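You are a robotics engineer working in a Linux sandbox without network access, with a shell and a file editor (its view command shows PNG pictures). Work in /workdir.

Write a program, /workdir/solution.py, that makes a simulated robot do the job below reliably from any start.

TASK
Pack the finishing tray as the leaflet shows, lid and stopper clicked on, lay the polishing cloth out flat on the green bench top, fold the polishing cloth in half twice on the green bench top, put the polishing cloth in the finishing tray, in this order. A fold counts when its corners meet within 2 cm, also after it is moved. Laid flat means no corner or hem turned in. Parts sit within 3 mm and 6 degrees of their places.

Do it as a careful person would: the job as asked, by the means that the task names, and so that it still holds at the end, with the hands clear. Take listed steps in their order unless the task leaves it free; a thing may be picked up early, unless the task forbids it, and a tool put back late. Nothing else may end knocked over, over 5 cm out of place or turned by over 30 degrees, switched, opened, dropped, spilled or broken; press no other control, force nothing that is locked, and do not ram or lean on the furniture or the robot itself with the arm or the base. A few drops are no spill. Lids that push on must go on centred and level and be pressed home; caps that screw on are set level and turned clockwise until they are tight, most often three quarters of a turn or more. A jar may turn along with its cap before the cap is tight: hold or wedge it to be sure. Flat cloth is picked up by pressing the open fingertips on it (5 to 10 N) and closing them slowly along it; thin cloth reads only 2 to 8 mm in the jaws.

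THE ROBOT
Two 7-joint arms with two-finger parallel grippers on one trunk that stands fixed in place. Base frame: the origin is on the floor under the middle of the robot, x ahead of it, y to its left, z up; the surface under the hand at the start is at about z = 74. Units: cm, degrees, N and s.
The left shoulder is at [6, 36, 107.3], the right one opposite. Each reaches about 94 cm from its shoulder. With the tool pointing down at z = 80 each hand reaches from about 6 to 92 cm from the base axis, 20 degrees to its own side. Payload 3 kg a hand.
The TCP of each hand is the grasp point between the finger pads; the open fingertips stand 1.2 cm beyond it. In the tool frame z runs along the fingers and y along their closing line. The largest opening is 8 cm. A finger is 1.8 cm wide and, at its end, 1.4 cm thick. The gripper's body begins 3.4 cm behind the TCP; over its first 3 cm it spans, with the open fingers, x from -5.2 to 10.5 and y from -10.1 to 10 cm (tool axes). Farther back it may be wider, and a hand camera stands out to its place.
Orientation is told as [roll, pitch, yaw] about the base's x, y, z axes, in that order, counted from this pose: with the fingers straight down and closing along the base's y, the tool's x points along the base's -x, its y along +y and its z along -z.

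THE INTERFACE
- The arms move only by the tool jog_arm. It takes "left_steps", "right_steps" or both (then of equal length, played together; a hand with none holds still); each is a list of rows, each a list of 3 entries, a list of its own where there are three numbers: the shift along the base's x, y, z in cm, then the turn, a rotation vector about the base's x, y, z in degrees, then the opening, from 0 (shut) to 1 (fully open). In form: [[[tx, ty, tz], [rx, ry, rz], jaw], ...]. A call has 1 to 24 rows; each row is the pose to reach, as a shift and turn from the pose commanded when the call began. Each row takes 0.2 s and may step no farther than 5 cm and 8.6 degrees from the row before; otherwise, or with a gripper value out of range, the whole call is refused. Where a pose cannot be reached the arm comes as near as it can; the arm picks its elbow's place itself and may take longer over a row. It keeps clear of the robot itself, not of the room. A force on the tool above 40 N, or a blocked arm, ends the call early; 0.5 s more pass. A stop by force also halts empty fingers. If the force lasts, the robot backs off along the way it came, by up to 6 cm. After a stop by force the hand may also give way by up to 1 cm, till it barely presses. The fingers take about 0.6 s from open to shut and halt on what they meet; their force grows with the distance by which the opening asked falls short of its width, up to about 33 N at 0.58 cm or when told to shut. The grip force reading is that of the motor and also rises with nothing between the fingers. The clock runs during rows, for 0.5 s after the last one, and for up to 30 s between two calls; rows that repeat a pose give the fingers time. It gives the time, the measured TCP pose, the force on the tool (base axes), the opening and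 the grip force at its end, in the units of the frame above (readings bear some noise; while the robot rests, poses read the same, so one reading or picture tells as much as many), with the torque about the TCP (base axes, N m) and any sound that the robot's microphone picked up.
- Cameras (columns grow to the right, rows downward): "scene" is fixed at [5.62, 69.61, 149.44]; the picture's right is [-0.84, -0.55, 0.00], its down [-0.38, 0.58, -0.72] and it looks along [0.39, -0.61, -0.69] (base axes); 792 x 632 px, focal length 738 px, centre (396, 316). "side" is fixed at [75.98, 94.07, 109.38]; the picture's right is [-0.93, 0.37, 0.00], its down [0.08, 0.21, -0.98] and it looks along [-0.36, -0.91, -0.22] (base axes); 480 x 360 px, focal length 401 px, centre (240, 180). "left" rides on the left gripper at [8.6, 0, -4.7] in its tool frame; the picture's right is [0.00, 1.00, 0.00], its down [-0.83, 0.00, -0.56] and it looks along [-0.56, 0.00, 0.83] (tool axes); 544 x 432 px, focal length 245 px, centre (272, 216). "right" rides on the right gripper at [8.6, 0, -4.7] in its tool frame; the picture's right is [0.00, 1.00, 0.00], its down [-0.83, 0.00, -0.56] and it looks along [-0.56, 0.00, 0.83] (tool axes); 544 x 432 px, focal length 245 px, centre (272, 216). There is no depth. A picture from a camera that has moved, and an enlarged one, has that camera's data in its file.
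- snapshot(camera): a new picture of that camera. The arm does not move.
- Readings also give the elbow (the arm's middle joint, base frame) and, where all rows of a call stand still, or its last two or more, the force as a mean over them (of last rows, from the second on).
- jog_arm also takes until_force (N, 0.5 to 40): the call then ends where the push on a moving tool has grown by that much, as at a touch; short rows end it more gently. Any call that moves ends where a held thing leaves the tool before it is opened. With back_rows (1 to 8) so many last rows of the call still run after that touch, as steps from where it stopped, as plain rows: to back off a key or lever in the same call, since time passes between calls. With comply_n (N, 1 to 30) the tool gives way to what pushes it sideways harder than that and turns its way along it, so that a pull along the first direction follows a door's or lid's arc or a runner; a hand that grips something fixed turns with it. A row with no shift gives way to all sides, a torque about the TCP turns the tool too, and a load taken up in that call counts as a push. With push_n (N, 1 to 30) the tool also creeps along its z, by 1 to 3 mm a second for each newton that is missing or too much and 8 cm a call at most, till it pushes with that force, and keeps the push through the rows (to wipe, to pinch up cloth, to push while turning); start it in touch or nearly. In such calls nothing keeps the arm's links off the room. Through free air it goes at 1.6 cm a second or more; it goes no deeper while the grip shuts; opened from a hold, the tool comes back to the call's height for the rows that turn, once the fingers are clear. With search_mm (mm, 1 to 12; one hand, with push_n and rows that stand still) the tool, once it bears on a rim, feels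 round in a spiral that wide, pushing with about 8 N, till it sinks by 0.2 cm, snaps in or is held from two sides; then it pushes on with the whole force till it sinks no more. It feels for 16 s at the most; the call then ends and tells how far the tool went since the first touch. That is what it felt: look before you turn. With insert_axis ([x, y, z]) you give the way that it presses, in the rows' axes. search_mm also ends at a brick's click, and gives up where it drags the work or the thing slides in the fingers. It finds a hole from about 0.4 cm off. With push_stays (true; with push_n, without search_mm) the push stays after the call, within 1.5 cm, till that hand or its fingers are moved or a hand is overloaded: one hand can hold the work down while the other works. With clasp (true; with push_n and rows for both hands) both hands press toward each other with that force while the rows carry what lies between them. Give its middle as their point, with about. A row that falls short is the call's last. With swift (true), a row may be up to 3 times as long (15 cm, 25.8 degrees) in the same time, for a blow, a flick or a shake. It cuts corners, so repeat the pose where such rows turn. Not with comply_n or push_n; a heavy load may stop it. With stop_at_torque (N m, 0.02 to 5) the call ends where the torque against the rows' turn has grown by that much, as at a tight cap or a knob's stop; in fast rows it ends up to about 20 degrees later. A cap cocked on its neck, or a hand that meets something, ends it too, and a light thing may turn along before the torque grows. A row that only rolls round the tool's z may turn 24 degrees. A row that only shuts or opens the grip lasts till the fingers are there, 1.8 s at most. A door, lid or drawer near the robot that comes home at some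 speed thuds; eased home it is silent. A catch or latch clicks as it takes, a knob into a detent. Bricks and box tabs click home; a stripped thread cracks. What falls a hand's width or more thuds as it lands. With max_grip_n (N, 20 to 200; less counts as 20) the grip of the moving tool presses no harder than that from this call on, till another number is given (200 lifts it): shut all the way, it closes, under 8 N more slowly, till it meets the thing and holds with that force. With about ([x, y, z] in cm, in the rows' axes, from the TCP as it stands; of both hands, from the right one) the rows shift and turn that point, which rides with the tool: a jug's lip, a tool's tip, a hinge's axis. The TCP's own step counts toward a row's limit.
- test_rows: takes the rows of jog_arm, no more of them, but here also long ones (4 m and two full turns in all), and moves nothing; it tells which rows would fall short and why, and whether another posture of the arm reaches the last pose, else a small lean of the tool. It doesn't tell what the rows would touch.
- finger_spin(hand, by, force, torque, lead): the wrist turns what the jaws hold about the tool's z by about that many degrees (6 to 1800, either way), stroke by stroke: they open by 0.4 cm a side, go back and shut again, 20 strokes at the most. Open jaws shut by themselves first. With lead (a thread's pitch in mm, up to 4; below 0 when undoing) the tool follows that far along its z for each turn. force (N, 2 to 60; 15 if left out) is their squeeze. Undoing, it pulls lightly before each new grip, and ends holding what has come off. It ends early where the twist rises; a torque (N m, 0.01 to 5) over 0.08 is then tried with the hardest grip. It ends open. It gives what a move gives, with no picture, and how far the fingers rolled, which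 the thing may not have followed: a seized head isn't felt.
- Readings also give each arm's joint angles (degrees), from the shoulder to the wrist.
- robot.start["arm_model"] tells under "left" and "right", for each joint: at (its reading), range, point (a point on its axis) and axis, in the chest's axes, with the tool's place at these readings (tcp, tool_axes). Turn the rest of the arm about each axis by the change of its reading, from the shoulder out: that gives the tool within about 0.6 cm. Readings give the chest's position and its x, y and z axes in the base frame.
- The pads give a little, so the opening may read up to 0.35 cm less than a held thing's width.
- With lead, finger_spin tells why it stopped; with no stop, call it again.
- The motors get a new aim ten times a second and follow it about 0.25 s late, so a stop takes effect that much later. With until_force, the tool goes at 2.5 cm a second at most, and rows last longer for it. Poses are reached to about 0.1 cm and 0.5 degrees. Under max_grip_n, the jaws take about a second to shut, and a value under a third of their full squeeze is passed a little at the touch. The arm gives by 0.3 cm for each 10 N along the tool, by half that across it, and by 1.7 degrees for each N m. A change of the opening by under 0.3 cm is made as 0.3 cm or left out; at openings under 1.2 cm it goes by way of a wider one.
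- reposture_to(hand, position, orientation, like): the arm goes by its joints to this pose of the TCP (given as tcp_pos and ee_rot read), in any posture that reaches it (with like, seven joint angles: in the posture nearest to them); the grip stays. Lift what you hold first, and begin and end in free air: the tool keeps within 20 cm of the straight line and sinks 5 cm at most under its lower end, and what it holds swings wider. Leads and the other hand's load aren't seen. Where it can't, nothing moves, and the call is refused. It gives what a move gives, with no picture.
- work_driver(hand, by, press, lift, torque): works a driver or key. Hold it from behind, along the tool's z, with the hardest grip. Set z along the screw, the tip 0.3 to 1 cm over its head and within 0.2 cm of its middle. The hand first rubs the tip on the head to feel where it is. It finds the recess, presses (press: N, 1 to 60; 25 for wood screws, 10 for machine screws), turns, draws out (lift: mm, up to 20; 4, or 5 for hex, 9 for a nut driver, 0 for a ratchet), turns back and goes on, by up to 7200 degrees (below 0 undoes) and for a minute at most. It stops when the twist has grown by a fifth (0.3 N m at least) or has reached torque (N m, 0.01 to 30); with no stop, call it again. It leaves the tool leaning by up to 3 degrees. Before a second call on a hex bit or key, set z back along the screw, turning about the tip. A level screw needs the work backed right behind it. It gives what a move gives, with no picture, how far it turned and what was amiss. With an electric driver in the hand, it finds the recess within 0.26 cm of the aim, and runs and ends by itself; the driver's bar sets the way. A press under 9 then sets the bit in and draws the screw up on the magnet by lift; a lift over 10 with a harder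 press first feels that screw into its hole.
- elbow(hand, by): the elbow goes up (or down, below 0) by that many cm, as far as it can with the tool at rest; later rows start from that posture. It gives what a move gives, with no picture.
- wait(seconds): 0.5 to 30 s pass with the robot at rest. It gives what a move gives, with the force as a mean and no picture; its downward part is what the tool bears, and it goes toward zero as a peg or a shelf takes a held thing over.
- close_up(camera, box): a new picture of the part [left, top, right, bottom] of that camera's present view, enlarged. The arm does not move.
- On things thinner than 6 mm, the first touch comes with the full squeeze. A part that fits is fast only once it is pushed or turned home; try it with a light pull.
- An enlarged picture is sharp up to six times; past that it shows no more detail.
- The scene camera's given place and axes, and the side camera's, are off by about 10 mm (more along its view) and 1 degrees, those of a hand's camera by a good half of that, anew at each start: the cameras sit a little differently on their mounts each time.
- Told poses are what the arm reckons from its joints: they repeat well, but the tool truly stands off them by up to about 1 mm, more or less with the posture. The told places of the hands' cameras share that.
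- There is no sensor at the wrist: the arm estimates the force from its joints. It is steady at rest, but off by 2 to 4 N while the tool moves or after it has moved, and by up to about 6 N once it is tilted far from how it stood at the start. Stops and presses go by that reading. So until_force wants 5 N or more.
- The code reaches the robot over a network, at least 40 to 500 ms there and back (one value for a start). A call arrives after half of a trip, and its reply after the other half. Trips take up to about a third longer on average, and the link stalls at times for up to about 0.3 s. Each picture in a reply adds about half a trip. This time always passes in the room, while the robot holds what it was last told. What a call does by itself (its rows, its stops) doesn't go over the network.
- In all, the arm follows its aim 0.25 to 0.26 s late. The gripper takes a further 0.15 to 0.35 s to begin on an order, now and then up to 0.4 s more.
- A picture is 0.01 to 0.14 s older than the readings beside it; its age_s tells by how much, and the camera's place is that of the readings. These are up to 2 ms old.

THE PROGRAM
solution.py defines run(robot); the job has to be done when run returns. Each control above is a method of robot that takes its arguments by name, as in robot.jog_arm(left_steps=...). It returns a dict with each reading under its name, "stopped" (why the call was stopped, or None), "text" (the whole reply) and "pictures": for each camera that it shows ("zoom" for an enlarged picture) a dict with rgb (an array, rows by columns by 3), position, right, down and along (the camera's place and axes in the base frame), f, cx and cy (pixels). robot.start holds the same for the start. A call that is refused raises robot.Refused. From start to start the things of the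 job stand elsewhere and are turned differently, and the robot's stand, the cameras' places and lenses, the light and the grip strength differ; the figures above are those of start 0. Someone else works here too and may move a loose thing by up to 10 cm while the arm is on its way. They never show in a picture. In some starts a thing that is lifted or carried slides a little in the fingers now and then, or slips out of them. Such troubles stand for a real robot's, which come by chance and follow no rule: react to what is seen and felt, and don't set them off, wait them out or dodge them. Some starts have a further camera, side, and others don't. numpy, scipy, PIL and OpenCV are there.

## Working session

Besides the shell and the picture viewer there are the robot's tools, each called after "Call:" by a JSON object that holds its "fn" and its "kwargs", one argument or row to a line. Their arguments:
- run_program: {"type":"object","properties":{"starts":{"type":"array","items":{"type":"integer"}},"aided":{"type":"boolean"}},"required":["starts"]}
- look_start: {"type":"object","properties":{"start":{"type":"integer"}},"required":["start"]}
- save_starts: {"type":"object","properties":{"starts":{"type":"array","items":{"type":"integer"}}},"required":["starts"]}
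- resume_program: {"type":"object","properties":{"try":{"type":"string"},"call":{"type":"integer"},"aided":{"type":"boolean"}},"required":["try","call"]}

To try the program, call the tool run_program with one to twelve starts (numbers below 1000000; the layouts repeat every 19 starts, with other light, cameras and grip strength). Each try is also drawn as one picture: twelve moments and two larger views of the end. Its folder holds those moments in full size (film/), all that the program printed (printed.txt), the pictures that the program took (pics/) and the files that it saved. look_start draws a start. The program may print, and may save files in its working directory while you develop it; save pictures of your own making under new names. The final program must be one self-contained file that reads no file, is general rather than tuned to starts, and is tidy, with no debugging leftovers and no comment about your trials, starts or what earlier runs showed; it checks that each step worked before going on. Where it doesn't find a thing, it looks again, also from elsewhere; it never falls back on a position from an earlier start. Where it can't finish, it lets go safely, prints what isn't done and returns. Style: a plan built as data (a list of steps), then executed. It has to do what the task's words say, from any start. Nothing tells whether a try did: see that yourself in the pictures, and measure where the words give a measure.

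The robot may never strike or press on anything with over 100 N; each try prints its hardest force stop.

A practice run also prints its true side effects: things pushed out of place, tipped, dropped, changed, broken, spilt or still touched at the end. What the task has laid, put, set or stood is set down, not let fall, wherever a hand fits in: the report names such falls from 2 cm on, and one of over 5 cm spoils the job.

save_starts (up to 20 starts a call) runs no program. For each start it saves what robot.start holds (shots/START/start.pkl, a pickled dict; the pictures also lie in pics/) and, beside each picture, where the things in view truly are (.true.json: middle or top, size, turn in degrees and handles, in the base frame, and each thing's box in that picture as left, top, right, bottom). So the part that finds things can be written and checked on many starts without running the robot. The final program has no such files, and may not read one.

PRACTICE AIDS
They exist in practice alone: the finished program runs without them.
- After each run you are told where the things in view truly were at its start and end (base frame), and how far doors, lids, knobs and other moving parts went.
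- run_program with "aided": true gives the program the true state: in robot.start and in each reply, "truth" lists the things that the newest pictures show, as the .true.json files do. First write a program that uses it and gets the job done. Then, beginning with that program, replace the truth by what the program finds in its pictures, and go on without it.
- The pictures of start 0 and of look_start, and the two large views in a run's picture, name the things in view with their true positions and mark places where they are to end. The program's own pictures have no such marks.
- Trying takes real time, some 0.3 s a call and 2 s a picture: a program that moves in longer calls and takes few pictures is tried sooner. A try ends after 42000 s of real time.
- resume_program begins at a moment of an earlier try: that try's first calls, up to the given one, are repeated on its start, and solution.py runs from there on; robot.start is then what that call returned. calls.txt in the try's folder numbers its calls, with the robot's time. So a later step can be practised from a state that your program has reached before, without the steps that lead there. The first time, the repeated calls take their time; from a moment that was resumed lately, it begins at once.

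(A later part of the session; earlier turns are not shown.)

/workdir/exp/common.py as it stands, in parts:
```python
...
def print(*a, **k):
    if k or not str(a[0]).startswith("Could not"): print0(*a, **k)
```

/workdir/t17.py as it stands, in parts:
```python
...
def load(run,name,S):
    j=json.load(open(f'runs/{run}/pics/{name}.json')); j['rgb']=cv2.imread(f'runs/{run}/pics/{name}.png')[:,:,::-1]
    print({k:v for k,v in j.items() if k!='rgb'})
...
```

```bash
cd /workdir && cat src/e_bench.py
```

```text
# ---------------------------------------------------------------- the workplace

LEAFLET_RISE = np.array([13.4, 0.0, 26.5])
HEAP_HEIGHT = 7.5


def clearance(points, position, axes, opening):
    """The gap between the hand, with its fingers this far apart, and the points."""
    local = (points - position) @ axes
    local[:, 1] = np.abs(local[:, 1])
    half = opening / 2
    boxes = (((-1.0, half, -1.0), (1.0, half + 1.5, TIP)), ((-1.1, half, -3.4), (1.1, half + 2.7, -1.0)),
             ((-3.6, 0, -11.0), (3.6, 10.3, -3.4)), ((-5.4, 0, -10.0), (10.8, 3.0, -3.4)),
             ((-6.5, 0, -28.0), (6.5, 6.5, -9.0)))
    return min(np.linalg.norm(np.maximum(0, np.maximum(low - local, local - high)), axis=1).min(initial=30.0)
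               for low, high in map(np.array, boxes))


def hand_points(position, axes):
    """Points on the hand and wrist, for the other hand to keep clear of."""
    body = [[x, y, z] for x in (-3.6, 3.6) for y in np.linspace(-10.3, 10.3, 7) for z in (-3.4, -7, -11)]
    camera = [[x, y, z] for x in (-5.4, 7, 10.8) for y in (-3, 3) for z in (-3.4, -10)]
    wrist = [ring(6.5, z)[::6] for z in (-12, -20, -28)]
    return position + np.vstack([body, camera, *wrist]) @ axes.T


def arm_line(hand, position, axes):
    """Points along the middle of the wrist and the forearm, with the elbow up."""
    wrist = position - 20.7 * axes[:, 2]
    back = SHOULDER[hand] - wrist
    joint = wrist + 8.8 * unit(back - (back @ axes[:, 2]) * axes[:, 2])
    elbow = (joint + SHOULDER[hand]) / 2 + UP * np.sqrt(max(36 ** 2 - stretch(hand, position, axes) ** 2 / 4, 0))
    bends = (position - 10 * axes[:, 2], wrist - 5 * axes[:, 2], joint, elbow)
    return np.vstack([np.linspace(a, b, 10) for a, b in zip(bends, bends[1:])])


def arms_apart(left, right):
    """Whether the two hands can take these poses at once."""
    gaps = np.linalg.norm(arm_line("left", *left)[:, None] - arm_line("right", *right), axis=-1)
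    return gaps.min() > 14.5 and clearance(hand_points(*left), *right, FULL_OPEN / 2) > 1.8


def body_points(part, place):
    """Points on the part's surface, to keep clear of."""
    if part.round:
        layers = [ring(1.2 if part is BOTTLE and z > 6.5 else part.radius, z)[::2]
                  for z in np.arange(part.height, 0, -0.7)]
    else:
        layers = [[[x, y, z] for x in np.linspace(-2, 2, 5) for y in np.linspace(-2.8, 2.8, 7)]
                  for z in np.arange(part.height, 0, -0.9)]
    return place.foot + np.concatenate(layers) @ place.axes.T


def eye_pose(point, yaw, pitch):
    """The tool pose that puts the hand's camera at this point."""
    axes = tool(yaw, pitch)
    return np.asarray(point, float) - axes @ CAMERA_IN_TOOL, axes


class Workplace:
    """What is known of the bench and the things on it, and moves that keep clear of them."""

    def __init__(self, rig):
        self.rig = rig
        self.grid = Grid((10, -80), (105, 68), 0.25)
        self.bench = self.leaflet = self.tray = None
        self.places = {}
        self.heap = np.zeros((0, 3))

    def backdrop(self):
        """Points on the leaflet, on the one that stands in line with it on the next bench, and on the wall behind them."""
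        border = np.array([self.leaflet[:, 0].min() - 3, self.bench[0][1]])
        slope = np.linspace(0, 1, 22)[:, None] * LEAFLET_RISE
        feet = np.vstack([np.linspace(*self.leaflet, 30), np.linspace(border, border - [0, 30], 12)])
        faces = [at(foot, BENCH_Z) + slope for foot in feet]
        flanks = [at(foot, BENCH_Z) + slope * [1, 1, share] for foot in (*self.leaflet, border) for share in np.arange(0, 1, 0.15)]
        wall = [[self.bench[1][0], y, z] for y in np.arange(-80, 70, 4.0) for z in np.arange(75, 135, 4.0)]
        return np.vstack([*faces, *flanks, wall])

    def clutter(self, but=None, give=0.0):
        """Points on the tray's rim, the heaped cloth (pressed down by as much as it may give) and the parts."""
        rim = np.array([[x, y, TRAY_HEIGHT] for x in np.linspace(-15, 15, 31) for y in np.linspace(-11.5, 11.5, 24)
                        if x > 6.9 or x < -14 or abs(y) > 10.6])
        parts = [body_points(part, place) for part, place in self.places.items() if part is not but]
        return np.vstack([self.tray.foot + rim @ self.tray.axes.T, self.heap - UP * give, *parts])

    def obstacles(self, but=None, give=0.0):
        return np.vstack([self.backdrop(), self.clutter(but, give)])

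    def tray_local(self, xy):
        return (np.asarray(xy, float)[..., :2] - self.tray.foot[:2]) @ self.tray.axes[:2, :2]

    def in_bay(self, xy, margin=0.0):
        return np.all(np.abs(self.tray_local(xy) - CLOTH_BAY) < BAY_SIDE / 2 - margin, -1)

    def on_tray(self, xy, margin=0.0):
        return np.all(np.abs(self.tray_local(xy)) < np.array(TRAY_SIZE) / 2 + margin, -1)

    def ground(self, xy):
        """The points of the bench, the tray's bay or its pocketed shelf on which things would rest here."""
        xy = np.asarray(xy, float)[..., :2]
        shelf = self.tray_local(xy)[..., 0] > CLOTH_BAY[0] + BAY_SIDE / 2
        z = BENCH_Z + self.on_tray(xy) * np.where(shelf, TRAY_HEIGHT, BAY_FLOOR)
        return np.concatenate([xy, z[..., None]], -1)

    def open_bench(self, xy, margin=0.0):
        """Whether these points are on the green top, off the tray and not under the leaflet."""
        xy = np.asarray(xy, float)[..., :2]
        inside = np.all((xy > self.bench[0] + margin) & (xy < self.bench[1] - margin), -1)
        face = np.interp(xy[..., 1], self.leaflet[:, 1], self.leaflet[:, 0])
        behind = ((xy[..., 0] > face - margin) & (xy[..., 1] > self.leaflet[0, 1] - margin)
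                  & (xy[..., 1] < self.leaflet[1, 1] + margin))
        return inside & ~self.on_tray(xy, margin) & ~behind

    def travel(self, hand, position, axes, jaw=None, height=None):
        """Go up, across and down, at a height that clears the leaflet."""
        rig = self.rig
        start, first = rig.pos(hand), rig.axes(hand)
        height = max(start[2], position[2]) if height is None else height
        backdrop = self.backdrop()
        poses = [(start + share * (position - start), between(hand, first, axes, share))
                 for share in np.linspace(0.1, 0.9, 9)]
        while height < 112 and min(clearance(backdrop, at(p, height), a, FULL_OPEN) for p, a in poses) < 1.0:
            height += 2.0
        path = [(at(start, height), None, None)] if abs(height - start[2]) > 0.3 else []
        path += [(at(poses[4][0], height), poses[4][1], jaw), (at(position, height), axes, jaw)]
        if abs(height - position[2]) > 0.01:
            path.append((position, axes, jaw))
        if "force" in (rig.follow({hand: path})["stopped"] or ""):
            raise Trouble(f"the {hand} hand met something on its way")
        if np.linalg.norm(rig.pos(hand) - position) > 1.5:
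            self.recover(hand, position, axes)

    def recover(self, hand, position, axes):
        """Reach a pose in free air by way of the joints after the straight way fell short."""
        rig = self.rig
        rig.move(hand, at(rig.pos(hand), max(rig.pos(hand)[2], 100.0)))
        if rig.repose(hand, at(position, max(position[2], 100.0)), axes):
            rig.move(hand, position, axes)
        if np.linalg.norm(rig.pos(hand) - position) > 1.5:
            raise Trouble(f"the {hand} hand cannot reach {np.round(position)}")

    def park(self, hand):
        """Put the hand up and out of the other one's way."""
        rest = np.array([38.0, 58.0 * SIDE[hand], 116.0])
        if np.linalg.norm(self.rig.pos(hand) - rest) > 2:
            self.travel(hand, rest, tool(), height=max(self.rig.pos(hand)[2], 102.0))

    def lift_hands(self, z=102.0):
        rig = self.rig
        if min(rig.pos(h)[2] for h in HANDS) < z - 1:
            rig.follow({h: [(at(rig.pos(h), max(rig.pos(h)[2], z)), None, None)] for h in HANDS})

    def views_from(self, poses):
        """Bring both open hands to these poses, high over the bench, and take their pictures."""
        rig = self.rig
        self.lift_hands()
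        crowded = 20 - (rig.pos("left") - rig.pos("right"))[1]
        if crowded > 1:
            rig.follow({h: [(rig.pos(h) + LEFTWARD * SIDE[h] * crowded / 2, None, None)] for h in HANDS})
        rig.follow({h: [((rig.pos(h) + position) / 2, between(h, rig.axes(h), axes, 0.5), 1.0), (position, axes, 1.0)]
                    for h, (position, axes) in poses.items()})
        for h, (position, axes) in poses.items():
            if np.linalg.norm(rig.pos(h) - position) > 6 or angle_between(rig.axes(h), axes) > 15:
                self.recover(h, position, axes)
        return [rig.look(h) for h in HANDS]

    def overview(self, apart=27.0, z=112.0):
        """Pictures of the whole bench from both hands."""
        return [view for x, pitch in ((52.0, -5.0), (46.0, 28.0)) for view in
                self.views_from({h: (np.array([x, apart * SIDE[h], z]), tool(0, pitch)) for h in HANDS})]

    def map_fixtures(self, views):
        bench = find_bench(views, self.grid)
        leaflet, tray = find_leaflet(views, self.grid, bench), find_tray(views, self.grid)
        if leaflet is None or tray is None:
            raise Trouble("the tray or the leaflet is not in sight")
        self.bench, self.leaflet, self.tray = bench, leaflet, tray

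    def view_tray(self):
        """Measure the tray from straight above with the right hand; the picture."""
        for _ in range(2):
            self.park("left")
            was = self.tray.foot
            self.travel("right", *eye_pose(was + UP * 36, 0, 21), jaw=1.0)
            view = self.rig.look("right")
            found = (refine(view, TRAY_OUTLINES, self.tray, 1.5, 2.0), find_tray([view], self.grid))
            self.tray = max(filter(None, found), key=lambda place: place.score)
            log("view_tray", self.tray.foot, "%.1f %.2f" % (self.tray.yaw, self.tray.score))
            if self.tray.score > 0.25 and np.linalg.norm(self.tray.foot - was) < 4:
                return view
            self.map_fixtures(self.overview())
        raise Trouble("the tray cannot be measured")

    def map_things(self, views, parts, ruled_out=()):
        """Note where these parts and the cloth lie, on the open bench or on the tray."""
        ground = self.ground(self.grid.points(BENCH_Z))
        allowed = self.open_bench(ground, 0.5)
        yellow = (vote(views, self.grid, "yellow", BENCH_Z + 2) > 0.4) & allowed
        cloth = largest(ndimage.binary_opening(yellow, np.ones((5, 5))))
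        cells = self.grid.world(np.argwhere(cloth[::4, ::4]) * 4, BENCH_Z)
        depth = ndimage.distance_transform_edt(cloth)[::4, ::4][cloth[::4, ::4]] * self.grid.cell
        tops = np.minimum(3.5 + 1.5 * depth, HEAP_HEIGHT)
        self.heap = np.vstack([cells + np.outer(tops * share, UP) for share in (0.3, 0.65, 1.0)])
        allowed &= ~ndimage.binary_erosion(cloth, iterations=8)
        allowed &= self.open_bench(ground, 3.0) | (ground[..., 0] < self.leaflet[:, 0].max() + 2)
        self.places = {part: place for part, place in self.places.items() if part not in parts}
        for part in sorted(parts, key=lambda part: part is TIN):
            cells = allowed | (self.on_tray(ground, -0.8) & (part is not BLOCK))
            taken = [(place.foot, other.radius + 1.0) for other, place in self.places.items()]
            for xy, radius in taken + [(xy, 2.5) for missed, xy in ruled_out if missed is part]:
                cells = cells & (np.linalg.norm(ground[..., :2] - xy[:2], axis=-1) > radius)
            place = spot(part, views, self.grid, ground, cells)
            if place is not None:
                self.places[part] = place

    def calibrate(self):
        """Find each hand camera's true seat from views of the bench's speckle."""
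        rig = self.rig
        x = float(np.clip(self.leaflet[:, 0].min() - 20, 40, 50))
        low = self.tray.foot[1] + 16
        centres = {"left": np.array([x, low + 44]), "right": np.array([x, low])}
        views = {h: [] for h in HANDS}
        for shift, z, yaw, pitch in (((2, 0), 104, 0, 25), ((2, -8), 87, 0, 0), ((2, 8), 87, 0, 0),
                                     ((0, 6), 89, -75, 10), ((2, 0), 88, 0, 30), ((0, -6), 89, 75, 10)):
            rig.follow({h: [(at(centres[h] + shift, z), tool(yaw, pitch), 1.0)] for h in HANDS})
            for h in HANDS:
                views[h].append(rig.look(h))
        rig.follow({h: [(at(centres[h], 100), tool(), 1.0)] for h in HANDS})
        for h in HANDS:
            correction, misfit, _ = fit_mount(views[h], centres[h])
            if misfit > 0.1 or np.abs(correction).max() > 3.0:
                raise Trouble(f"the {h} camera's views of the bench do not agree")
            rig.correction[h] = correction

    def survey(self):
        rig = self.rig
        rig.gain = {}
        views = self.overview()
        rig.gain = {h: white_balance(views[k::2]) for k, h in enumerate(HANDS)}
        for view, hand in zip(views, HANDS * 2):
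            view.rgb = np.clip(view.rgb * rig.gain[hand], 0, 255).astype(np.uint8)
        self.map_fixtures(views)
        self.calibrate()
        views = self.overview()
        self.map_fixtures(views)
        self.map_things(views, PARTS)
```

```bash
cd /workdir && cat src/f_pack.py src/j_plan.py
```

```text
# ---------------------------------------------------------------- packing the tray

HOVER = 9.0
STAND_OFF = 4.0
ERECTING_PITCH = 40.0
CARRY_GAP = 1.4
DRAW = 4.0


@dataclass
class Grasp:
    """A way to take a part and the tilt to set it down in; it is ready if the part can go straight into the tray."""
    cost: float
    hand: str
    position: np.ndarray
    axes: np.ndarray
    width: float
    tilt: float
    ready: bool


def hover_pose(top, axes):
    """A pose from which the camera sees this point well, clear of the fingers and what they hold."""
    return at(top[:2] - STAND_OFF * unit(axes[:2, 0]), max(top[2] + HOVER, 85.5)), axes


def top_of(part, place):
    return at(place.point(z=part.height / 2), body_points(part, place)[:, 2].max())


def grips(hand, part, place):
    """(yaw, pitch, position, width, tilt to set down in) for each way in which the fingers fit the part as it is."""
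    around = bearing(place.foot - SHOULDER[hand]) + np.arange(-170, 171, 10)
    if place.tilt == 0:
        width, height = part.grip
        sides = product(around, [width]) if part.round else zip(place.yaw + np.arange(0, 360, 90), [width, BLOCK_DEPTH] * 2)
        return [(yaw, pitch, place.foot + UP * (height + np.sin(np.radians(abs(pitch)))), width, 0)
                for yaw, width in sides for pitch in (0, 15, -15, 30, -30)]
    width, head = part.head[0], place.point(z=part.head[1])
    if place.tilt == 180:
        return [(yaw, pitch, head + UP * 1.0, width, -100 if pitch < -20 else 180) for yaw in around for pitch in (-25, 0, 20)]
    if part is TIN:
        return [(place.yaw + 180, -10, head + UP * 0.5, width, 35)] + [
            (place.yaw + side, pitch, head + UP * 1.0, part.height, 90) for side in (90, -90) for pitch in (15, -15)]
    erecting = (place.yaw, ERECTING_PITCH, head - 0.55 * tool(place.yaw, ERECTING_PITCH)[:, 2], width, 0)
    body = (head, width) if part is STOPPER else (place.point(z=3.4), part.grip[0])
    return [erecting] + [(place.yaw + flip, pitch, body[0] + UP * 0.3, body[1], place.tilt)
                         for flip in (0, 180) for pitch in (0, 15)]


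def grasps(hand, part, place, obstacles):
    """The hand's possible grasps of the part, best first."""
    top, found = top_of(part, place), []
    obstacles = obstacles[np.linalg.norm(obstacles[:, :2] - top[:2], axis=1) < 30]
    for yaw, pitch, position, width, tilt in grips(hand, part, place):
        axes = tool(yaw, pitch)
        hover = hover_pose(top, axes)
        upright = pitch == place.tilt == 0 or part is STOPPER and pitch == ERECTING_PITCH
        ready = hand == "right" and upright and width == part.grip[0]
        if not (reachable(hand, position, axes) and reachable(hand, *hover)):
            continue
        gap = min(clearance(obstacles, position, axes, width + 2.0), clearance(obstacles, *hover, FULL_OPEN))
        if gap > 0.2:
            lean = -1.5 if pitch == ERECTING_PITCH else abs(pitch) / 10
            swivel = abs(wrap(yaw - 0.7 * bearing(place.foot - SHOULDER[hand]))) / 60
            cost = swivel + lean + 3 * max(0, 2.0 - gap) + 3 * (not ready) + 6 * (tilt == 180)
            found.append(Grasp(cost, hand, position, axes, width, tilt, ready))
    return sorted(found, key=lambda grasp: grasp.cost)


class Packer:
    """Moves the kit's parts from the bench into the tray."""

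    def __init__(self, site):
        self.site, self.rig = site, site.rig
        self.packed, self.unreached, self.tried, self.clicked = [], [], set(), set()
        self.part = self.grasp = self.offset = self.attitude = self.imprint = None

    def find(self, part, misses):
        """Look over the whole bench again, and from elsewhere if need be; a spot missed twice is ruled out."""
        site = self.site
        ruled_out = [(part, a) for k, a in enumerate(misses) if any(np.linalg.norm(a - b) < 2.0 for b in misses[:k])]
        for apart, z in ((27.0, 112.0), (17.0, 104.0), (38.0, 106.0)):
            site.map_things(site.overview(apart, z), [p for p in PARTS if p not in self.packed], ruled_out + self.unreached)
            if part in site.places:
                return
        raise Trouble(f"the {part.name} is not in sight")

    def options(self, part):
        """The possible grasps, best first; if there are none, those that brush the top of the heaped cloth."""
        site = self.site
        for give in (0.0, 2.5):
            obstacles = site.obstacles(part, give)
            found = [grasp for h in HANDS for grasp in grasps(h, part, site.places[part], obstacles)]
            if found:
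                break
        return sorted(found, key=lambda grasp: grasp.cost)

    def make_room(self, part):
        """Move a loose part that crowds this one to a free spot; if there is none, draw the part itself clear."""
        places = self.site.places
        gaps = {other: np.linalg.norm(places[other].foot - places[part].foot) for other in places
                if other is not part and other not in self.packed and self.options(other)}
        if min(gaps.values(), default=np.inf) > 18 or self.site.on_tray(places[part].foot, 6.0):
            return self.draw_clear(part, places.pop(part))
        self.pick_up(min(gaps, key=gaps.get))
        self.relay()

    def draw_clear(self, part, place):
        """Press the shut fingertips on the part and draw it away from what hems it in."""
        rig, site = self.rig, self.site
        obstacles, body = site.obstacles(), body_points(part, place)[::7]
        nearest = KDTree(obstacles).query
        way = max((at(heading(yaw), 0) for yaw in range(0, 360, 15)),
                  key=lambda way: sum(nearest(body + run * way)[0].min() for run in (1.0, 2.0, DRAW)))
        strokes = []
        for hand, yaw, pitch in product(HANDS, range(0, 360, 15), (0, 15, -15, 30)):
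            axes = tool(yaw, pitch)
            start = top_of(part, place) + 0.3 * way - at(TIP * axes[:, 2], -tip_height(axes))
            if reachable(hand, start, axes):
                gap = min(clearance(obstacles, start + run * way, axes, 0.0) for run in (0.0, DRAW))
                strokes.append((min(gap, 1.0) - abs(pitch) / 100, hand, start, axes))
        gap, hand, start, axes = max(strokes, key=lambda stroke: stroke[0], default=[0.0] * 4)
        if gap <= 0:
            raise Trouble(f"no hand can get at the {part.name}")
        log("DRAW", part.name, place, way, hand, gap)
        site.park(OTHER[hand])
        site.travel(hand, start + UP * HOVER, axes, jaw=0.0, height=max(rig.pos(hand)[2], 91.0))
        rig.move(hand, start + UP * 3.0)
        self.touch_down(hand, start, axes)
        rig.move(hand, rig.pos(hand) + DRAW * way, step=0.4, push_n=4.0)
        rig.move(hand, rig.pos(hand) + UP * HOVER)

    def measure(self, hand, part, guess):
        """The part's exact place from the hand's present pose, or None if it is not near the guess."""
        middle = guess.point(z=part.height / 2)
        view = self.rig.close_look(hand, middle, max(part.radius, part.height / 2) + 4.5)
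        return recognise(view, part, self.site.ground(middle))

    def pick_up(self, part):
        """Find the part and take it with the hand that suits it best."""
        rig, site, misses = self.rig, self.site, []
        for _ in range(9):
            if part not in site.places:
                self.find(part, misses)
            options = self.options(part)
            if not options:
                self.make_room(part)
                continue
            aim = options[0]
            site.park(OTHER[aim.hand])
            guess = site.places.pop(part)
            self.unreached.append((part, guess.foot))
            site.travel(aim.hand, *hover_pose(top_of(part, guess), aim.axes), jaw=1.0)
            self.unreached.pop()
            place = self.measure(aim.hand, part, guess)
            log("measured", part.name, place, truth(rig, part.name))
            if place is None:
                misses.append(guess.foot[:2])
                continue
            site.places[part] = place
            options = self.options(part)
            near = [g for g in options if g.hand == aim.hand and g.cost < options[0].cost + 1.5
                    and angle_between(g.axes, rig.axes(g.hand)) < 25]
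            if near and self.take(part, site.places.pop(part), near[0]):
                return
        raise Trouble(f"the {part.name} could not be picked up")

    def fetch(self, part):
        """Get the part into the right hand, by way of a better spot on the bench where that is needed."""
        for _ in range(5):
            self.pick_up(part)
            if self.grasp.ready:
                return
            self.relay()
        raise Trouble(f"the {part.name} could not be stood up")

    def take(self, part, place, grasp):
        """Close the fingers on the part; False if it has been moved meanwhile or was missed."""
        rig, hand = self.rig, grasp.hand
        opening = min(1.0, (grasp.width + 2.0) / FULL_OPEN)
        above = at(grasp.position, top_of(part, place)[2] + tip_height(grasp.axes) + 1.5)
        rig.follow({hand: [(at(above, rig.pos(hand)[2]), grasp.axes, opening), (above, None, None)]}, step=3.0)
        view = rig.close_look(hand, place.point(z=part.height / 2), max(part.radius, part.height / 2) + 3.0)
        again = refine(view, part.outlines, place, 0.7)
        if (again.score > 0.13 and np.linalg.norm(again.foot - place.foot) < 0.45
                and not rig.move(hand, grasp.position, grasp.axes, step=0.5, until_force=9.0)["stopped"]):
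            rig.follow({hand: [(None, None, (grasp.width + 0.3) / FULL_OPEN), (None, None, 0.0)]})
            axes = rig.axes(hand)
            yaw = yaw_of(hand, axes)
            quarters = round(wrap(place.yaw - yaw) / 90) if place.tilt % 180 else 0
            self.part, self.grasp = part, grasp
            self.offset = (place.foot - rig.pos(hand)) @ axes * [1, 0, 1]
            self.attitude = axes.T @ Place(place.foot, yaw + 90 * quarters, place.tilt).axes
            if self.holding():
                view = rig.look(hand)
                inside = silhouette(view, part.hull, place)
                self.imprint = inside, edge_grain(view)[inside]
                in_hand(self, "taken")
                return True
            rig.move(hand, jaw=opening)
        self.part = None
        rig.move(hand, above + UP * HOVER)
        return False

    def holding(self):
        return abs(self.rig.width(self.grasp.hand) - self.grasp.width + 0.1) < 0.45

    def has_slid(self):
        """Whether the load's edges no longer lie where the camera saw them at the grip; it is then taken to hang lower."""
        (inside, before), hand = self.imprint, self.grasp.hand
        now = edge_grain(self.rig.look(hand))[inside]
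        match = np.vdot(before, now).real / (np.linalg.norm(before) * np.linalg.norm(now))
        log("match", self.part.name, round(match, 2))
        in_hand(self, "held")
        if match < 0.4:
            self.offset = self.offset - 1.2 * UP @ self.rig.axes(hand)
        return match < 0.4

    def tool_pose(self, place):
        """The tool pose that puts the held part in this place."""
        axes = place.axes @ self.attitude.T
        return place.foot - axes @ self.offset, axes

    def route(self, position, axes, bends):
        """Poses that carry the load there on a bent line, each as low as the things beneath it allow."""
        rig, hand = self.rig, self.grasp.hand
        start, clutter, obstacles = rig.pos(hand), self.site.clutter(), self.site.obstacles()
        way, load = position[:2] - start[:2], self.offset + self.part.hull @ self.attitude.T
        poses, heights = [], []
        for share in np.linspace(0, 1, int(np.linalg.norm(way) / 2.5) + 6):
            xy = start[:2] + share * way + bends @ np.sin(np.pi * share * np.array([1, 2])) * across(unit(way))
            now = between(hand, rig.axes(hand), axes, share)
            hang = max(-(load @ now[2]).min(), tip_height(now), -hand_points(np.zeros(3), now)[:, 2].min())
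            beneath = np.linalg.norm(clutter[:, :2] - xy, axis=1) < np.linalg.norm(load @ now[:2].T, axis=1).max() + 1.5
            z = clutter[beneath, 2].max(initial=BENCH_Z) + CARRY_GAP + hang
            near = obstacles[np.linalg.norm(obstacles[:, :2] - xy, axis=1) < 30]
            while z < 112 and clearance(near, at(xy, z), now, self.grasp.width) < 1.2:
                z += 0.8
            poses.append((xy, now))
            heights.append(z)
        heights = np.array(heights)
        heights[-1] = max(heights[-1], position[2])
        steps = np.abs(np.subtract.outer(*[np.arange(len(heights))] * 2))
        heights = (heights - 3.5 * np.maximum(steps - 1, 0)).max(1)
        return [(at(xy, z), now, None) for (xy, now), z in zip(poses, heights)]

    def way_to(self, position, axes):
        """The route there that keeps the load lowest over the bench."""
        def cost(bends, path):
            points = np.array([pose[0] for pose in path])
            overhang = np.maximum(self.site.bench[0][0] + 7 - points[:, 0], 0)
            awkward = [not reachable(self.grasp.hand, *pose[:2]) for pose in path]
            return points[:, 2].sum() + np.abs(bends).sum() / 3 + 2 * overhang.sum() + 10 * np.sum(awkward)

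        routes = [(bends, self.route(position, axes, bends)) for bends in product((0, 6, -6, 12, -12), (0, 5, -5))]
        return min(routes, key=lambda route: cost(*route))[1] + [(position, axes, None)]

    def carry(self, path):
        rig, hand = self.rig, self.grasp.hand
        rig.follow({hand: path}, step=3.0)
        if self.holding() and np.linalg.norm(rig.pos(hand) - path[-1][0]) > 1.5:
            self.site.recover(hand, *path[-1][:2])
        if not self.holding():
            raise Trouble(f"the {self.part.name} left the fingers")

    def touch_down(self, hand, position, axes):
        """Lower the hand gently to the first touch, at most a little past this pose; how far above it that was."""
        self.rig.move(hand, position - UP * 1.3, axes, step=0.3, until_force=6.0)
        return self.rig.pos(hand)[2] - position[2]

    def let_go(self):
        rig, hand = self.rig, self.grasp.hand
        rig.move(hand, jaw=(self.grasp.width + 1.4) / FULL_OPEN)
        rig.move(hand, rig.pos(hand) + UP * HOVER, step=2.0)
        self.part = None

    def relay(self):
        """Set the held part down on a free spot, in an attitude nearer to the one that the right hand needs."""
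        site, part, hand, tilt = self.site, self.part, self.grasp.hand, self.grasp.tilt
        points = site.obstacles()
        wish = np.array([np.clip(site.leaflet[:, 0].min() - 17, 40.0, 48.0), max(site.tray.foot[1] + 30, -4.0)])
        spots = np.array([wish + (dx, dy) for dx in np.arange(-10, 11, 2.0) for dy in np.arange(-10, 25, 2.0)])
        spots = spots[site.open_bench(spots, 6.0)]
        room = np.array([np.linalg.norm(points[:, :2] - xy, axis=1).min() for xy in spots])
        for xy in spots[np.argsort(np.linalg.norm(spots - wish, axis=1) + 6 * np.maximum(0, 12.5 - room))][:40]:
            for yaw in (-20, 20, -60, -100, 60, -160, 160, 100):
                place = resting(part, at(xy, BENCH_Z), yaw, tilt)
                position, axes = self.tool_pose(place)
                rise = max(0.0, BENCH_Z + 0.2 - hand_points(position, axes)[:, 2].min())
                after = resting(part, at(xy, BENCH_Z), yaw + 180 * (tilt < 0), 90 if tilt < 0 else 0 if tilt < 45 else tilt)
                if (rise < 1.5 and reachable(hand, position, axes)
                        and clearance(points, position, axes, self.grasp.width + 1.4) > 1.0
                        and any(g.ready or after.tilt for g in grasps("right", part, after, points)[:1])):
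                    self.carry(self.way_to(position + UP * (rise + CARRY_GAP), axes))
                    self.touch_down(hand, position + UP * (rise + 1.3 * (rise > 0)), axes)
                    self.let_go()
                    site.places[part] = after
                    return
        raise Trouble(f"there is no room to set the {part.name} down")

    def home(self, part):
        """Where the leaflet shows the part."""
        if part in CAP_SEATS:
            base, rise = CAP_SEATS[part]
            return Place(self.site.places[base].foot + UP * rise, self.site.tray.yaw)
        tray = self.site.tray
        return Place(tray.point(POCKETS[part], POCKET_FLOOR), tray.yaw + (0.0 if part.round else 90.0))

    def inspect(self, part):
        """Look down on the part's place, measuring the tray and what is packed in it; the enlarged picture."""
        rig, site = self.rig, self.site
        site.view_tray()
        top = self.home(CAP_SEATS.get(part, [part])[0]).foot
        top[2] = self.home(part).foot[2] + part.height
        site.travel("right", *hover_pose(top, tool(site.tray.yaw)), jaw=1.0, height=max(top[2] + HOVER, rig.pos("right")[2], 91.0))
        site.tray = refine(rig.look("right"), TRAY_OUTLINES[1:], site.tray, 0.8, 1.0)
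        log("tray", site.tray)
        for packed in self.packed:
            site.places[packed] = self.home(packed)
        return rig.close_look("right", self.home(part).point(z=part.height / 2), part.radius + 4.0)

    def sighted(self, part, view):
        """Whether the picture shows the part in its place; its exact place is then noted."""
        home = self.home(part)
        seen = refine(view, part.outlines, home, 0.6)
        share = painted_share(view, part, seen)
        log("sighted", part.name, np.round(seen.foot - home.foot, 2), round(seen.score, 2), round(share, 2), truth(self.rig, part.name))
        if seen.score < 0.24 or share < 0.6 or np.linalg.norm(seen.foot - home.foot) > 0.45:
            return False
        if part is BLOCK and not self.feel_top(part, home, back_off=True):
            return False
        self.site.places[part] = seen
        return True

    def feel_top(self, part, home, back_off=False):
        """Whether the shut fingertips meet the part's top at the height that it has in its place."""
        rig, axes = self.rig, tool(home.yaw)
        position = home.point(z=part.height + TIP)
        rig.follow({"right": [(position + UP * 7, axes, 0.0)] + [(position + UP * 1.8, axes, 0.0)] * 2}, step=2.0)
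        early = self.touch_down("right", position, axes)
        log("felt", part.name, round(early, 2))
        if back_off:
            rig.move("right", position + UP * 7)
        return abs(early) < 0.9

    def insert(self, part, home):
        """Lower the held part into its pocket, or on to its base, and let go of it."""
        rig = self.rig
        base, rise = CAP_SEATS.get(part, (None, POCKET_FLOOR))
        depth = (base.height if base else TRAY_HEIGHT) - rise
        position, axes = self.tool_pose(home)
        path = self.way_to(position + UP * (depth + CARRY_GAP), axes)
        rim = max(np.argmax([self.site.on_tray(pose[0], part.radius + 1.0) for pose in path]), 1)
        for leg, strict in ((path[:rim], True), (path[rim:], part in CAP_SEATS)):
            self.carry(leg)
            if self.has_slid() and strict:
                raise Trouble(f"the {part.name} slid in the fingers")
        for _ in range(3):
            rig.move("right", position + UP * (depth + 0.5), axes, step=1.0, until_force=8.0)
            if np.linalg.norm((rig.pos("right") - position)[:2]) < 0.06:
                break
        if self.touch_down("right", position, axes) > depth / 2:
            self.push(12.0, search_mm=5, insert_axis=[0, 0, -1])
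        log(part.name, "short", round(rig.pos("right")[2] - position[2], 2), rig.heard)
        if not -1.0 < rig.pos("right")[2] - position[2] < depth / 2:
            rig.move("right", rig.pos("right") + UP * 2.5)
            raise Trouble(f"the {part.name} does not go into its place")
        self.let_go()

    def push(self, force, **search):
        still = [[[0, 0, 0], [0, 0, 0], self.rig.jaw["right"]]] * 8
        self.rig.call("jog_arm", right_steps=still, push_n=force, **search)

    def press_home(self, part, home):
        """Press on the middle of the cap with the shut fingertips until it clicks."""
        rig = self.rig
        if self.feel_top(part, home):
            for force in (18.0, 30.0):
                if "snap" not in rig.heard:
                    self.push(force)
        log(part.name, "pressed", rig.heard)
        rig.move("right", rig.pos("right") + UP * 4)

    def pack(self, part):
        """Put the part where the leaflet shows it, and click it on if it is a cap."""
        rig, site = self.rig, self.site
        view = self.inspect(part)
        if part in CAP_SEATS:
            base = CAP_SEATS[part][0]
            site.places[base] = refine(view, base.outlines, site.places[base], 0.4)
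        home, rig.heard = self.home(part), ""
        if part not in self.tried or not self.sighted(part, view):
            self.tried.add(part)
            self.fetch(part)
            rig.heard = ""
            self.insert(part, home)
        if part in CAP_SEATS and "snap" not in rig.heard:
            self.press_home(part, home)
        if "snap" in rig.heard:
            self.clicked.add(part)
        if not self.sighted(part, self.inspect(part)):
            raise Trouble(f"the {part.name} does not sit in its place")
        if part in CAP_SEATS and part not in self.clicked:
            raise Trouble(f"the {part.name} has not clicked on")
        self.packed.append(part)

    def put_aside(self):
        """After a failed step, set down what the hand may still hold: on a free spot, or else where it is."""
        try:
            if self.part is not None and self.holding():
                self.relay()
        finally:
            if self.part is not None and self.holding():
                hand = self.grasp.hand
                self.touch_down(hand, at(self.rig.pos(hand), BENCH_Z + 3), self.rig.axes(hand))
                self.let_go()
            self.part = None


# ---------------------------------------------------------------- the plan

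@dataclass
class Step:
    """An action that checks its own result, how to let go after it fails, and how many steps back the plan then resumes."""
    goal: str
    action: Callable
    let_go: Callable
    tries: int
    back: int = 0


def make_plan(site):
    packer, folder = Packer(site), Folder(site)
    return [
        Step("find the things on the bench", site.survey, site.lift_hands, 3),
        *[Step(f"pack the {part.name}", partial(packer.pack, part), packer.put_aside, 10) for part in PARTS],
        Step("lay the cloth out flat", folder.lay_flat, folder.let_go, 4),
        Step("fold the cloth in half", partial(folder.fold, FIRST_FOLD), folder.let_go, 6, back=1),
        Step("fold the cloth in half again", partial(folder.fold, SECOND_FOLD), folder.let_go, 6, back=2),
        Step("put the cloth in the tray", folder.stow, folder.let_go, 4, back=3),
    ]


def attempt(robot, goal, action):
    """Carry the action out; whether it worked."""
    try:
        action()
    except (Trouble, robot.Refused) as trouble:
        print(f"Could not {goal}: {trouble}")
        log("TROUBLE", goal, trouble)
        return False
    log("DONE", goal)
    return True


def execute(robot, plan):
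    """Work through the plan; the steps that remain undone."""
    index = 0
    while index < len(plan):
        step = plan[index]
        if attempt(robot, step.goal, step.action):
            index += 1
            continue
        attempt(robot, "let go", step.let_go)
        step.tries -= 1
        if not step.tries:
            break
        index -= step.back
    return plan[index:]


def run(robot):
    site = Workplace(Rig(robot))
    undone = execute(robot, make_plan(site))
    attempt(robot, "take the hands clear", site.lift_hands)
    print("Not done: " + ", ".join(step.goal for step in undone) if undone else "The job is done.")
```

```bash
cd /workdir && cat exp/k1.py; cat exp/common.py 2>/dev/null || cat common.py; cat build.sh chaos.sh tr.sh dev.py ed.py
```

```text
WHICH = PARTS
LAST = 22
def run(robot):
    rig = Rig(robot); rig.last_truth = robot.start.get("truth", [])
    site = Workplace(rig); plan = make_plan(site)[:6]
    pk = plan[1].action.func.__self__
    rng = np.random.default_rng(int(robot.start["pictures"]["left"]["rgb"].sum()) + 1)
    todo = set(WHICH); carry0, insert0, view0 = Packer.carry, Packer.insert, Workplace.view_tray
    st = dict(goal=None, views=[], dropped=None)
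    def view_tray(self):
        v = view0(self); st["views"].append((raw(v), self.tray.foot, self.tray.yaw))
        if st["dropped"]:
            p = st["dropped"]; st["dropped"] = None; t = truth(rig, p.name)
            dump("drop_%d" % PARTS.index(p), dict(views=st["views"][-2:], corr=rig.correction["right"], truth=t))
            log("LANDED", p.name, site.tray_local(t["centre"]).round(1), "z %.1f" % (t["centre"][2] - 74), "tilt", t["tilt"])
            im = cv2.resize(v.rgb[:332, 106:438], (521, 521)); cv2.putText(im, p.name, (5, 28), 0, 0.9, (255, 255, 255), 2); shot(rig, im)
        return v
    def insert(self, part, home):
        st["goal"] = (home.foot, rng.uniform(0, LAST + 8 * PARTS.index(part) // 2 * 0.8)) if part in todo else None
        try: insert0(self, part, home)
        finally: st["goal"] = None
    def carry(self, path):
        if st["goal"]:
            d = [np.linalg.norm((p[0] - st["goal"][0])[:2]) for p in path]
            k = next((i for i, x in enumerate(d) if x < st["goal"][1] + 1), None)
            if k is not None:
                part = self.part; todo.discard(part); st["goal"] = None
                jaw = min(1, (self.grasp.width + 1.2) / 8)
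                rig.follow({"right": path[:k] + [(p, a, jaw) for p, a, _ in path[k:k + 2]]}, step=3.0)
                rig.move("right", rig.pos("right") + UP * 7); rig.move("right", jaw=0.0)
                rig.look("scene"); st["dropped"] = part; log("DROP", part.name, "#%d" % rig.n)
                raise Trouble("dropped")
        carry0(self, path)
    Packer.carry, Packer.insert, Workplace.view_tray = carry, insert, view_tray
    res = []
    try:
        execute(robot, plan[:1]); save_site(site)
        for s, p in zip(plan[1:], PARTS):
            if p in CAP_SEATS and CAP_SEATS[p][0] not in pk.packed: res.append("-"); continue
            s.tries = 4; n = rig.n; left = execute(robot, [s]); t = truth(rig, p.name)
            log("RESULT", p.name, "FAIL" if left else "ok", rig.n - n, site.tray_local(t["centre"]).round(1), "z %.1f" % (t["centre"][2] - 74), "tilt", t["tilt"]); res.append("FAIL" if left else "ok")
        site.lift_hands()
    except Exception as e:
        print(traceback.format_exc()[-400:]); log("FAILED", traceback.format_exc())
    print(res)


import pickle, time, os, traceback
np.set_printoptions(precision=2, suppress=True, linewidth=200)
def truth(rig, name):
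    for t in getattr(rig, "last_truth", [])[::-1]:
        if t["name"] == name and "centre" in t: return {k: v for k, v in t.items() if k not in ("name", "box", "size", "corners")}
_call = Rig.call
def _logged(self, name, **a):
    t0 = time.time()
    r = _call(self, name, **a)
    self.n = getattr(self, "n", 0) + 1
    if "truth" in r:
        old = getattr(self, "last_truth", list(self.robot.start.get("truth", [])))
        self.last_truth = list({(t["name"], "top" in t): t for t in old + r["truth"]}.values())
    if name not in ("snapshot", "close_up", "test_rows"):
        hs = [h for h in HANDS if h + "_steps" in a or a.get("hand") == h] or HANDS
        extra = {k[:25]: v for k, v in r.items() if not k.startswith(("left", "right", "chest", "stop")) and k not in ("text", "truth", "pictures", "time_s")}
        log("#%d %s t=%.0f (%.0fs)" % (self.n, name.replace("jog_arm", ""), r.get("time_s", 0), time.time() - t0),
              *["%s %s %s w%.2f F%s e%.0f" % (h[0], r[h + "_tcp_pos"], [round(v) for v in r[h + "_ee_rot"]], r[h + "_grip_width"], r[h + "_wrist_force"], lean(self, h)) for h in hs],
              (r["stopped"] or "").replace("the force on the tool changed by as much as", "TOUCH")[:75], extra or "")
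        if "until_force" in a and not r["stopped"] and "short" in r["text"]: log("TEXT", r["text"][:400].replace("\n", " "))
    return r
Rig.call = _logged
def lean(rig, h):
    wrist = rig.pos(h) - 20.7 * rig.axes(h)[:, 2] - SHOULDER[h]
    return SIDE[h] * (np.array(rig.state[h + "_elbow"]) - SHOULDER[h])[:2] @ across(unit(wrist[:2]))
def dump(name, obj):
    pickle.dump(obj, open(name + ".pkl", "wb"))
def raw(view):
    return dict(rgb=view.rgb, f=view.f, cx=view.centre[0] + .5, cy=view.centre[1] + .5, position=view.told_pos,
                right=view.told_axes[:, 0], down=view.told_axes[:, 1], along=view.told_axes[:, 2])
_logf = open("log.txt", "a")
def log(*a):
    print(*a, file=_logf, flush=True)
def save_site(site):
    rig = site.rig
    dump("site", dict(corr=rig.correction, gain=rig.gain, bench=site.bench, leaflet=site.leaflet, tray=(site.tray.foot, site.tray.yaw), n=rig.n, lens=rig.lens, side="side" in rig.robot.start["pictures"]))
def resume(robot, folder, packed=PARTS):
    S = pickle.load(open("/workdir/runs/%s/site.pkl" % folder, "rb"))
    r = robot.wait(seconds=0.5)
    L = {h: (v["f"], v["centre"]) if isinstance(v, dict) else v for h, v in S["lens"].items()}
    r["pictures"] = {h: dict(f=L[h][0], cx=L[h][1][0], cy=L[h][1][1]) for h in HANDS}
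    if S.get("side", True): r["pictures"]["side"] = None
    robot.start = r
    rig = Rig(robot); rig.last_truth = r.get("truth", []); rig.n = 1
    for h in HANDS:
        if rig.width(h) < 1.5: rig.jaw[h] = 0.0
    rig.correction, rig.gain = S["corr"], S["gain"]
    site = Workplace(rig); site.bench, site.leaflet, site.tray = S["bench"], S["leaflet"], Place(*S["tray"])
    pk = Packer(site); pk.packed = list(packed)
    for p in packed: site.places[p] = pk.home(p)
    dump("site", S)
    return rig, site, pk
def shot(rig, im):
    rig.shots = getattr(rig, "shots", 0) + 1
    cv2.imwrite("shot_%02d.png" % rig.shots, im[:, :, ::-1])
def picture(view, o, t, tag):
    g = Grid(o.centre - 26, o.centre + 26, 0.1); im = view.sample(view.rgb, g.points(74.1)).copy()
    P = lambda p: tuple(int(v) for v in g.cells(p)[::-1])
    for p, r in zip(o.edge, o.raised): cv2.circle(im, P(p), 1, (0, 255, 255) if r < LOW else (255, 0, 255), -1)
    for an in o.anchors(): cv2.circle(im, P(an.point - 0.8 * an.inward), int(3 + 4 * an.corner), (0, 255, 0) if an.hem > .5 else (255, 255, 255), -1)
    if t:
        for k, p in enumerate(t["own_corners"]):
            cv2.circle(im, P(np.array(p)), 7, (255, 0, 0), 2 if p[2] < 74.4 else -1)
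        tag += " %.2f" % t["lies_open"]
    cv2.putText(im, tag + " A%.2f" % o.openness, (5, 26), 0, 0.9, (255, 255, 255), 2)
    return im
def draw(rig, view, o, tag):
    shot(rig, picture(view, o, truth(rig, "polishing cloth"), tag)); rig.marked = rig.shots
def cloth_line(rig, tag):
    t = truth(rig, "polishing cloth")
    if t is None: return log("CLOTH #%d" % rig.n, tag)
    C = np.array(t["own_corners"]); D = sorted(np.linalg.norm(a - b) for i, a in enumerate(C) for b in C[:i])
    log("CLOTH #%d" % rig.n, tag, " ".join("%.1f,%.1f,%.1f" % (c[0], c[1], c[2] - 74) for c in C), "| pairs %.1f %.1f" % tuple(D[:2]) if D[-1] > 15 else "| spread %.1f" % D[-1], "top %.1f open %.2f" % (t["top_z"] - 74, t["lies_open"]))
_tag = [""]
def tag(t): _tag[0] = t; log("move", t)
def note(rig, views, o):
    tag = _tag[0]; _tag[0] = ""
    rig.looks = getattr(rig, "looks", 0) + 1
    q = o.quad(); cloth_line(rig, "look%d %s A%.2f slack %.1f ext %s" % (rig.looks, tag, o.openness, o.slack(), extent(o.edge).round(1)))
    dump("look_%02d" % rig.looks, dict(views=[(raw(v), rig.correction[h]) for v, h in zip(views, HANDS * 2)], truth=truth(rig, "polishing cloth"), tag=tag))
    draw(rig, views[0], o, "%d %s" % (rig.looks, tag)); rig.last_o = o
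def mark(rig, poses):
    poses = {h: (p.position, p.axes) for h, p in poses.items()}
    log("poses", [(h, np.round(p, 1), round(yaw_of(h, a)), np.round(a[:, 2], 2)) for h, (p, a) in poses.items()])
    if not hasattr(rig, "last_o"): return
    f = "shot_%02d.png" % rig.marked; im = cv2.imread(f); g = Grid(rig.last_o.centre - 26, rig.last_o.centre + 26, 0.1)
    for p, a in poses.values():
        ends = [tuple(int(v) for v in g.cells(p + s * 2.3 * a[:, 1])[::-1]) for s in (1, -1)]
        cv2.line(im, *ends, (255, 0, 0), 4)
    cv2.imwrite(f, im)
def variant():
    f = "/workdir/variant.txt"; k = int(open(f).read()); open(f, "w").write(str(k + 1)); return k
def keep(rig, view, point, tag=""):
    g = Grid(point[:2] - 20.8, point[:2] + 20.8, 0.08); im = view.sample(view.rgb, g.points(point[2]))[:521, :521].copy(); t = truth(rig, "polishing cloth")
    for k, p in enumerate(t["own_corners"] if t else []):
        q = g.cells(np.array(p)); cv2.circle(im, (int(q[1]), int(q[0])), 6, (255, 0, 0), 2)
    cloth_line(rig, tag); rig.trays = getattr(rig, "trays", 0) + 1
    dump("tray_%02d" % rig.trays, dict(view=(raw(view), rig.correction["right"]), truth=t))
    cv2.putText(im, tag, (5, 28), 0, 0.9, (255, 255, 255), 2)
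    shot(rig, im)
def rel(rig, tag, cam=None, picture=False):
    if not getattr(rig, "last_truth", None): return
    if tag in ("hang", "swept"):
        im = cv2.resize(rig.look("right").rgb[:, 56:488], (521, 521)); cv2.putText(im, tag, (5, 28), 0, 0.9, (255, 255, 255), 2); shot(rig, im)
    else: rig.look(cam or ("side" if "side" in rig.robot.start["pictures"] else "scene"))
    cloth_line(rig, tag)
def in_hand(pk, tag):
    rig = pk.rig; h = pk.grasp.hand
    if not getattr(rig, "last_truth", None): return
    t = truth(rig, pk.part.name)
    mid = pk.offset + pk.attitude[:, 2] * pk.part.height / 2
    log("inhand", tag, pk.part.name, ((np.array(t["centre"]) - rig.pos(h)) @ rig.axes(h) - mid).round(2), "tilt", t["tilt"], "w", rig.width(h))
def pack_all(site, pk, parts=PARTS):
    for part in parts:
        for _ in range(4):
            try:
                pk.pack(part); break
            except Trouble as e:
                print(e); log("TROUBLE", e)
                try: pk.put_aside()
                except Trouble as e2: log("TROUBLE2", e2)
        else: return False
    return True
def zoom(rig, point, tag, cam="scene", half=18):
    v = rig.look(cam); c = v.project(point); r = half * v.f / np.linalg.norm(v.pos - point)
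    box = [int(x) for x in (c[0] - r, c[1] - r * .8, c[0] + r, c[1] + r * .8)]
    im = rig.call("close_up", camera=cam, box=box)["pictures"]["zoom"]["rgb"]
    im = cv2.resize(im, (521, 521), interpolation=cv2.INTER_AREA); cv2.putText(im, tag, (5, 28), 0, 0.9, (255, 255, 255), 2); shot(rig, im)
print0 = print
def print(*a, **k):
    if k or not str(a[0]).startswith("Could not"): print0(*a, **k)
#!/bin/bash
# usage: build.sh [experiment file]   (no argument: the final program)
cd /workdir
if [ -n "$1" ]; then cat src/[a-y]_*.py exp/common.py "$1" > solution.py
else cat src/[a-y]_*.py | grep -vE '^ *(log|note|mark|rel|keep|in_hand|tag)\(' > solution.py; fi
python3 -m py_compile solution.py && wc -l solution.py
#!/bin/bash
cd /workdir; date; for r in $(ls runs | tail -$1); do echo == $r; grep -E "^(DROP|LANDED|RESULT|TROUBLE|DRAW|FAILED)|limit at" runs/$r/log.txt | grep -v " dropped" | sed -E 's/Place\(.*//; s/TROUBLE pack the (wax tin lid|wax tin|teak oil bottle|bottle stopper|cork rubbing block)/ !/; s/(wax tin lid)/lid/g; s/wax tin/tin/g; s/teak oil //g; s/bottle stopper/stopper/g; s/cork rubbing //g' | cut -c1-90 | tr '\n' ';' | sed 's/;DROP/\nDROP/g'; echo; done
#!/bin/bash
# tr.sh run "from pattern" nlines : compact trace
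grep -A$3 -m1 -E "$2" /workdir/runs/$1/log.txt | grep -vE "^(tray|view_tray|DONE let|joints)" | sed -E 's/Place\(foot=array//; s/np.(float|int)(32|64)//g; s/(\.[0-9][0-9])[0-9]+/\1/g; s/ t=[0-9]+ \([0-9]+s\)//; s/ F\[[^]]*\] e-?[0-9]+//g; s/, .foot_top_z.*//; s/ +/ /g; s/[(){}\x27]//g' | grep -E "${4:-.}" | cut -c1-150
import glob, pickle, json, sys, os
_src = "".join(open(f).read() for f in sorted(glob.glob('/workdir/src/[a-y]_*.py')))
open('/tmp/lib.py','w').write(_src); sys.path.insert(0,'/tmp'); from lib import *
np.set_printoptions(precision=2, suppress=True, linewidth=160)
def save(name, im): cv2.imwrite('/workdir/v/%s.png' % name, im[:, :, ::-1] if im.ndim == 3 else im)
def tile(ims, n, size=None):
    ims = [np.dstack([i]*3) if i.ndim == 2 else i for i in ims]
    if size: ims = [cv2.resize(i, size, interpolation=cv2.INTER_AREA) for i in ims]
    H = max(i.shape[0] for i in ims); W = max(i.shape[1] for i in ims)
    ims = [np.pad(i, ((0, H - i.shape[0]), (0, W - i.shape[1]), (0, 0))) for i in ims]
    while len(ims) % n: ims.append(ims[0] * 0)
    return np.vstack([np.hstack(ims[k:k + n]) for k in range(0, len(ims), n)])
def loadpic(path):
    p = json.load(open(path.replace('.png', '.json'))); p['rgb'] = cv2.imread(path)[:, :, ::-1].copy(); return p
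def sub(f,a,b,n=1):
    f=f if '/' in f else __import__('glob').glob('/workdir/src/%s*'%f)[0]
    s=open(f).read(); assert s.count(a)>=1,(f,a); assert n==0 or s.count(a)==1,('many',f,a); open(f,'w').write(s.replace(a,b))
def between(f,a,z,b):
    f=f if '/' in f else __import__('glob').glob('/workdir/src/%s*'%f)[0]
    s=open(f).read(); i=s.index(a); j=s.index(z,i+1) if z else len(s); open(f,'w').write(s[:i]+b+s[j:])
```

```bash
cd /workdir && cp -r src src_old12 && cat > /tmp/t.py <<'E'
from dev import *
for f in sorted(glob.glob('runs/181_*/drop_*.pkl'))[:10]:
    d=pickle.load(open(f,'rb')); print(f[5:], d['truth'])
E
cp /tmp/t.py t.py; python3 t.py; grep -n "Place(\|resting(\|recognise\|clutter(\|obstacles(\|\.places" src/g_*.py src/h_*.py src/i_*.py; nproc
```

```text
181_start20/drop_0.pkl {'centre': [50.8, -16.2, 76.0], 'yaw': 63.0, 'tilt': 0, 'foot_top_z': [74.0, 78.0]}
181_start20/drop_1.pkl {'centre': [53.7, -13.6, 74.6], 'yaw': 148.0, 'tilt': 0, 'foot_top_z': [74.0, 75.3]}
181_start20/drop_2.pkl {'centre': [51.7, -47.7, 78.6], 'yaw': 25.0, 'tilt': 90, 'foot_top_z': [76.3, 80.9]}
181_start20/drop_4.pkl {'centre': [39.1, -23.6, 75.8], 'yaw': -110.0, 'tilt': 0, 'foot_top_z': [74.0, 77.6]}
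181_start22/drop_0.pkl {'centre': [65.5, -22.2, 76.0], 'yaw': 134.0, 'tilt': 0, 'foot_top_z': [74.0, 78.0]}
181_start22/drop_1.pkl {'centre': [65.8, -25.7, 76.3], 'yaw': -49.0, 'tilt': 37, 'foot_top_z': [73.3, 79.2]}
181_start22/drop_2.pkl {'centre': [55.5, -37.2, 78.7], 'yaw': 12.0, 'tilt': 0, 'foot_top_z': [74.6, 82.8]}
181_start22/drop_3.pkl {'centre': [44.5, -30.4, 75.8], 'yaw': -6.0, 'tilt': 0, 'foot_top_z': [74.6, 77.0]}
181_start22/drop_4.pkl {'centre': [52.5, -36.9, 76.4], 'yaw': -69.0, 'tilt': 0, 'foot_top_z': [74.6, 78.2]}
181_start24/drop_0.pkl {'centre': [64.7, -13.1, 76.0], 'yaw': 82.0, 'tilt': 0, 'foot_top_z': [74.0, 78.0]}
src/h_cloth.py:97:        obstacles, found = self.site.obstacles(), []
2
```

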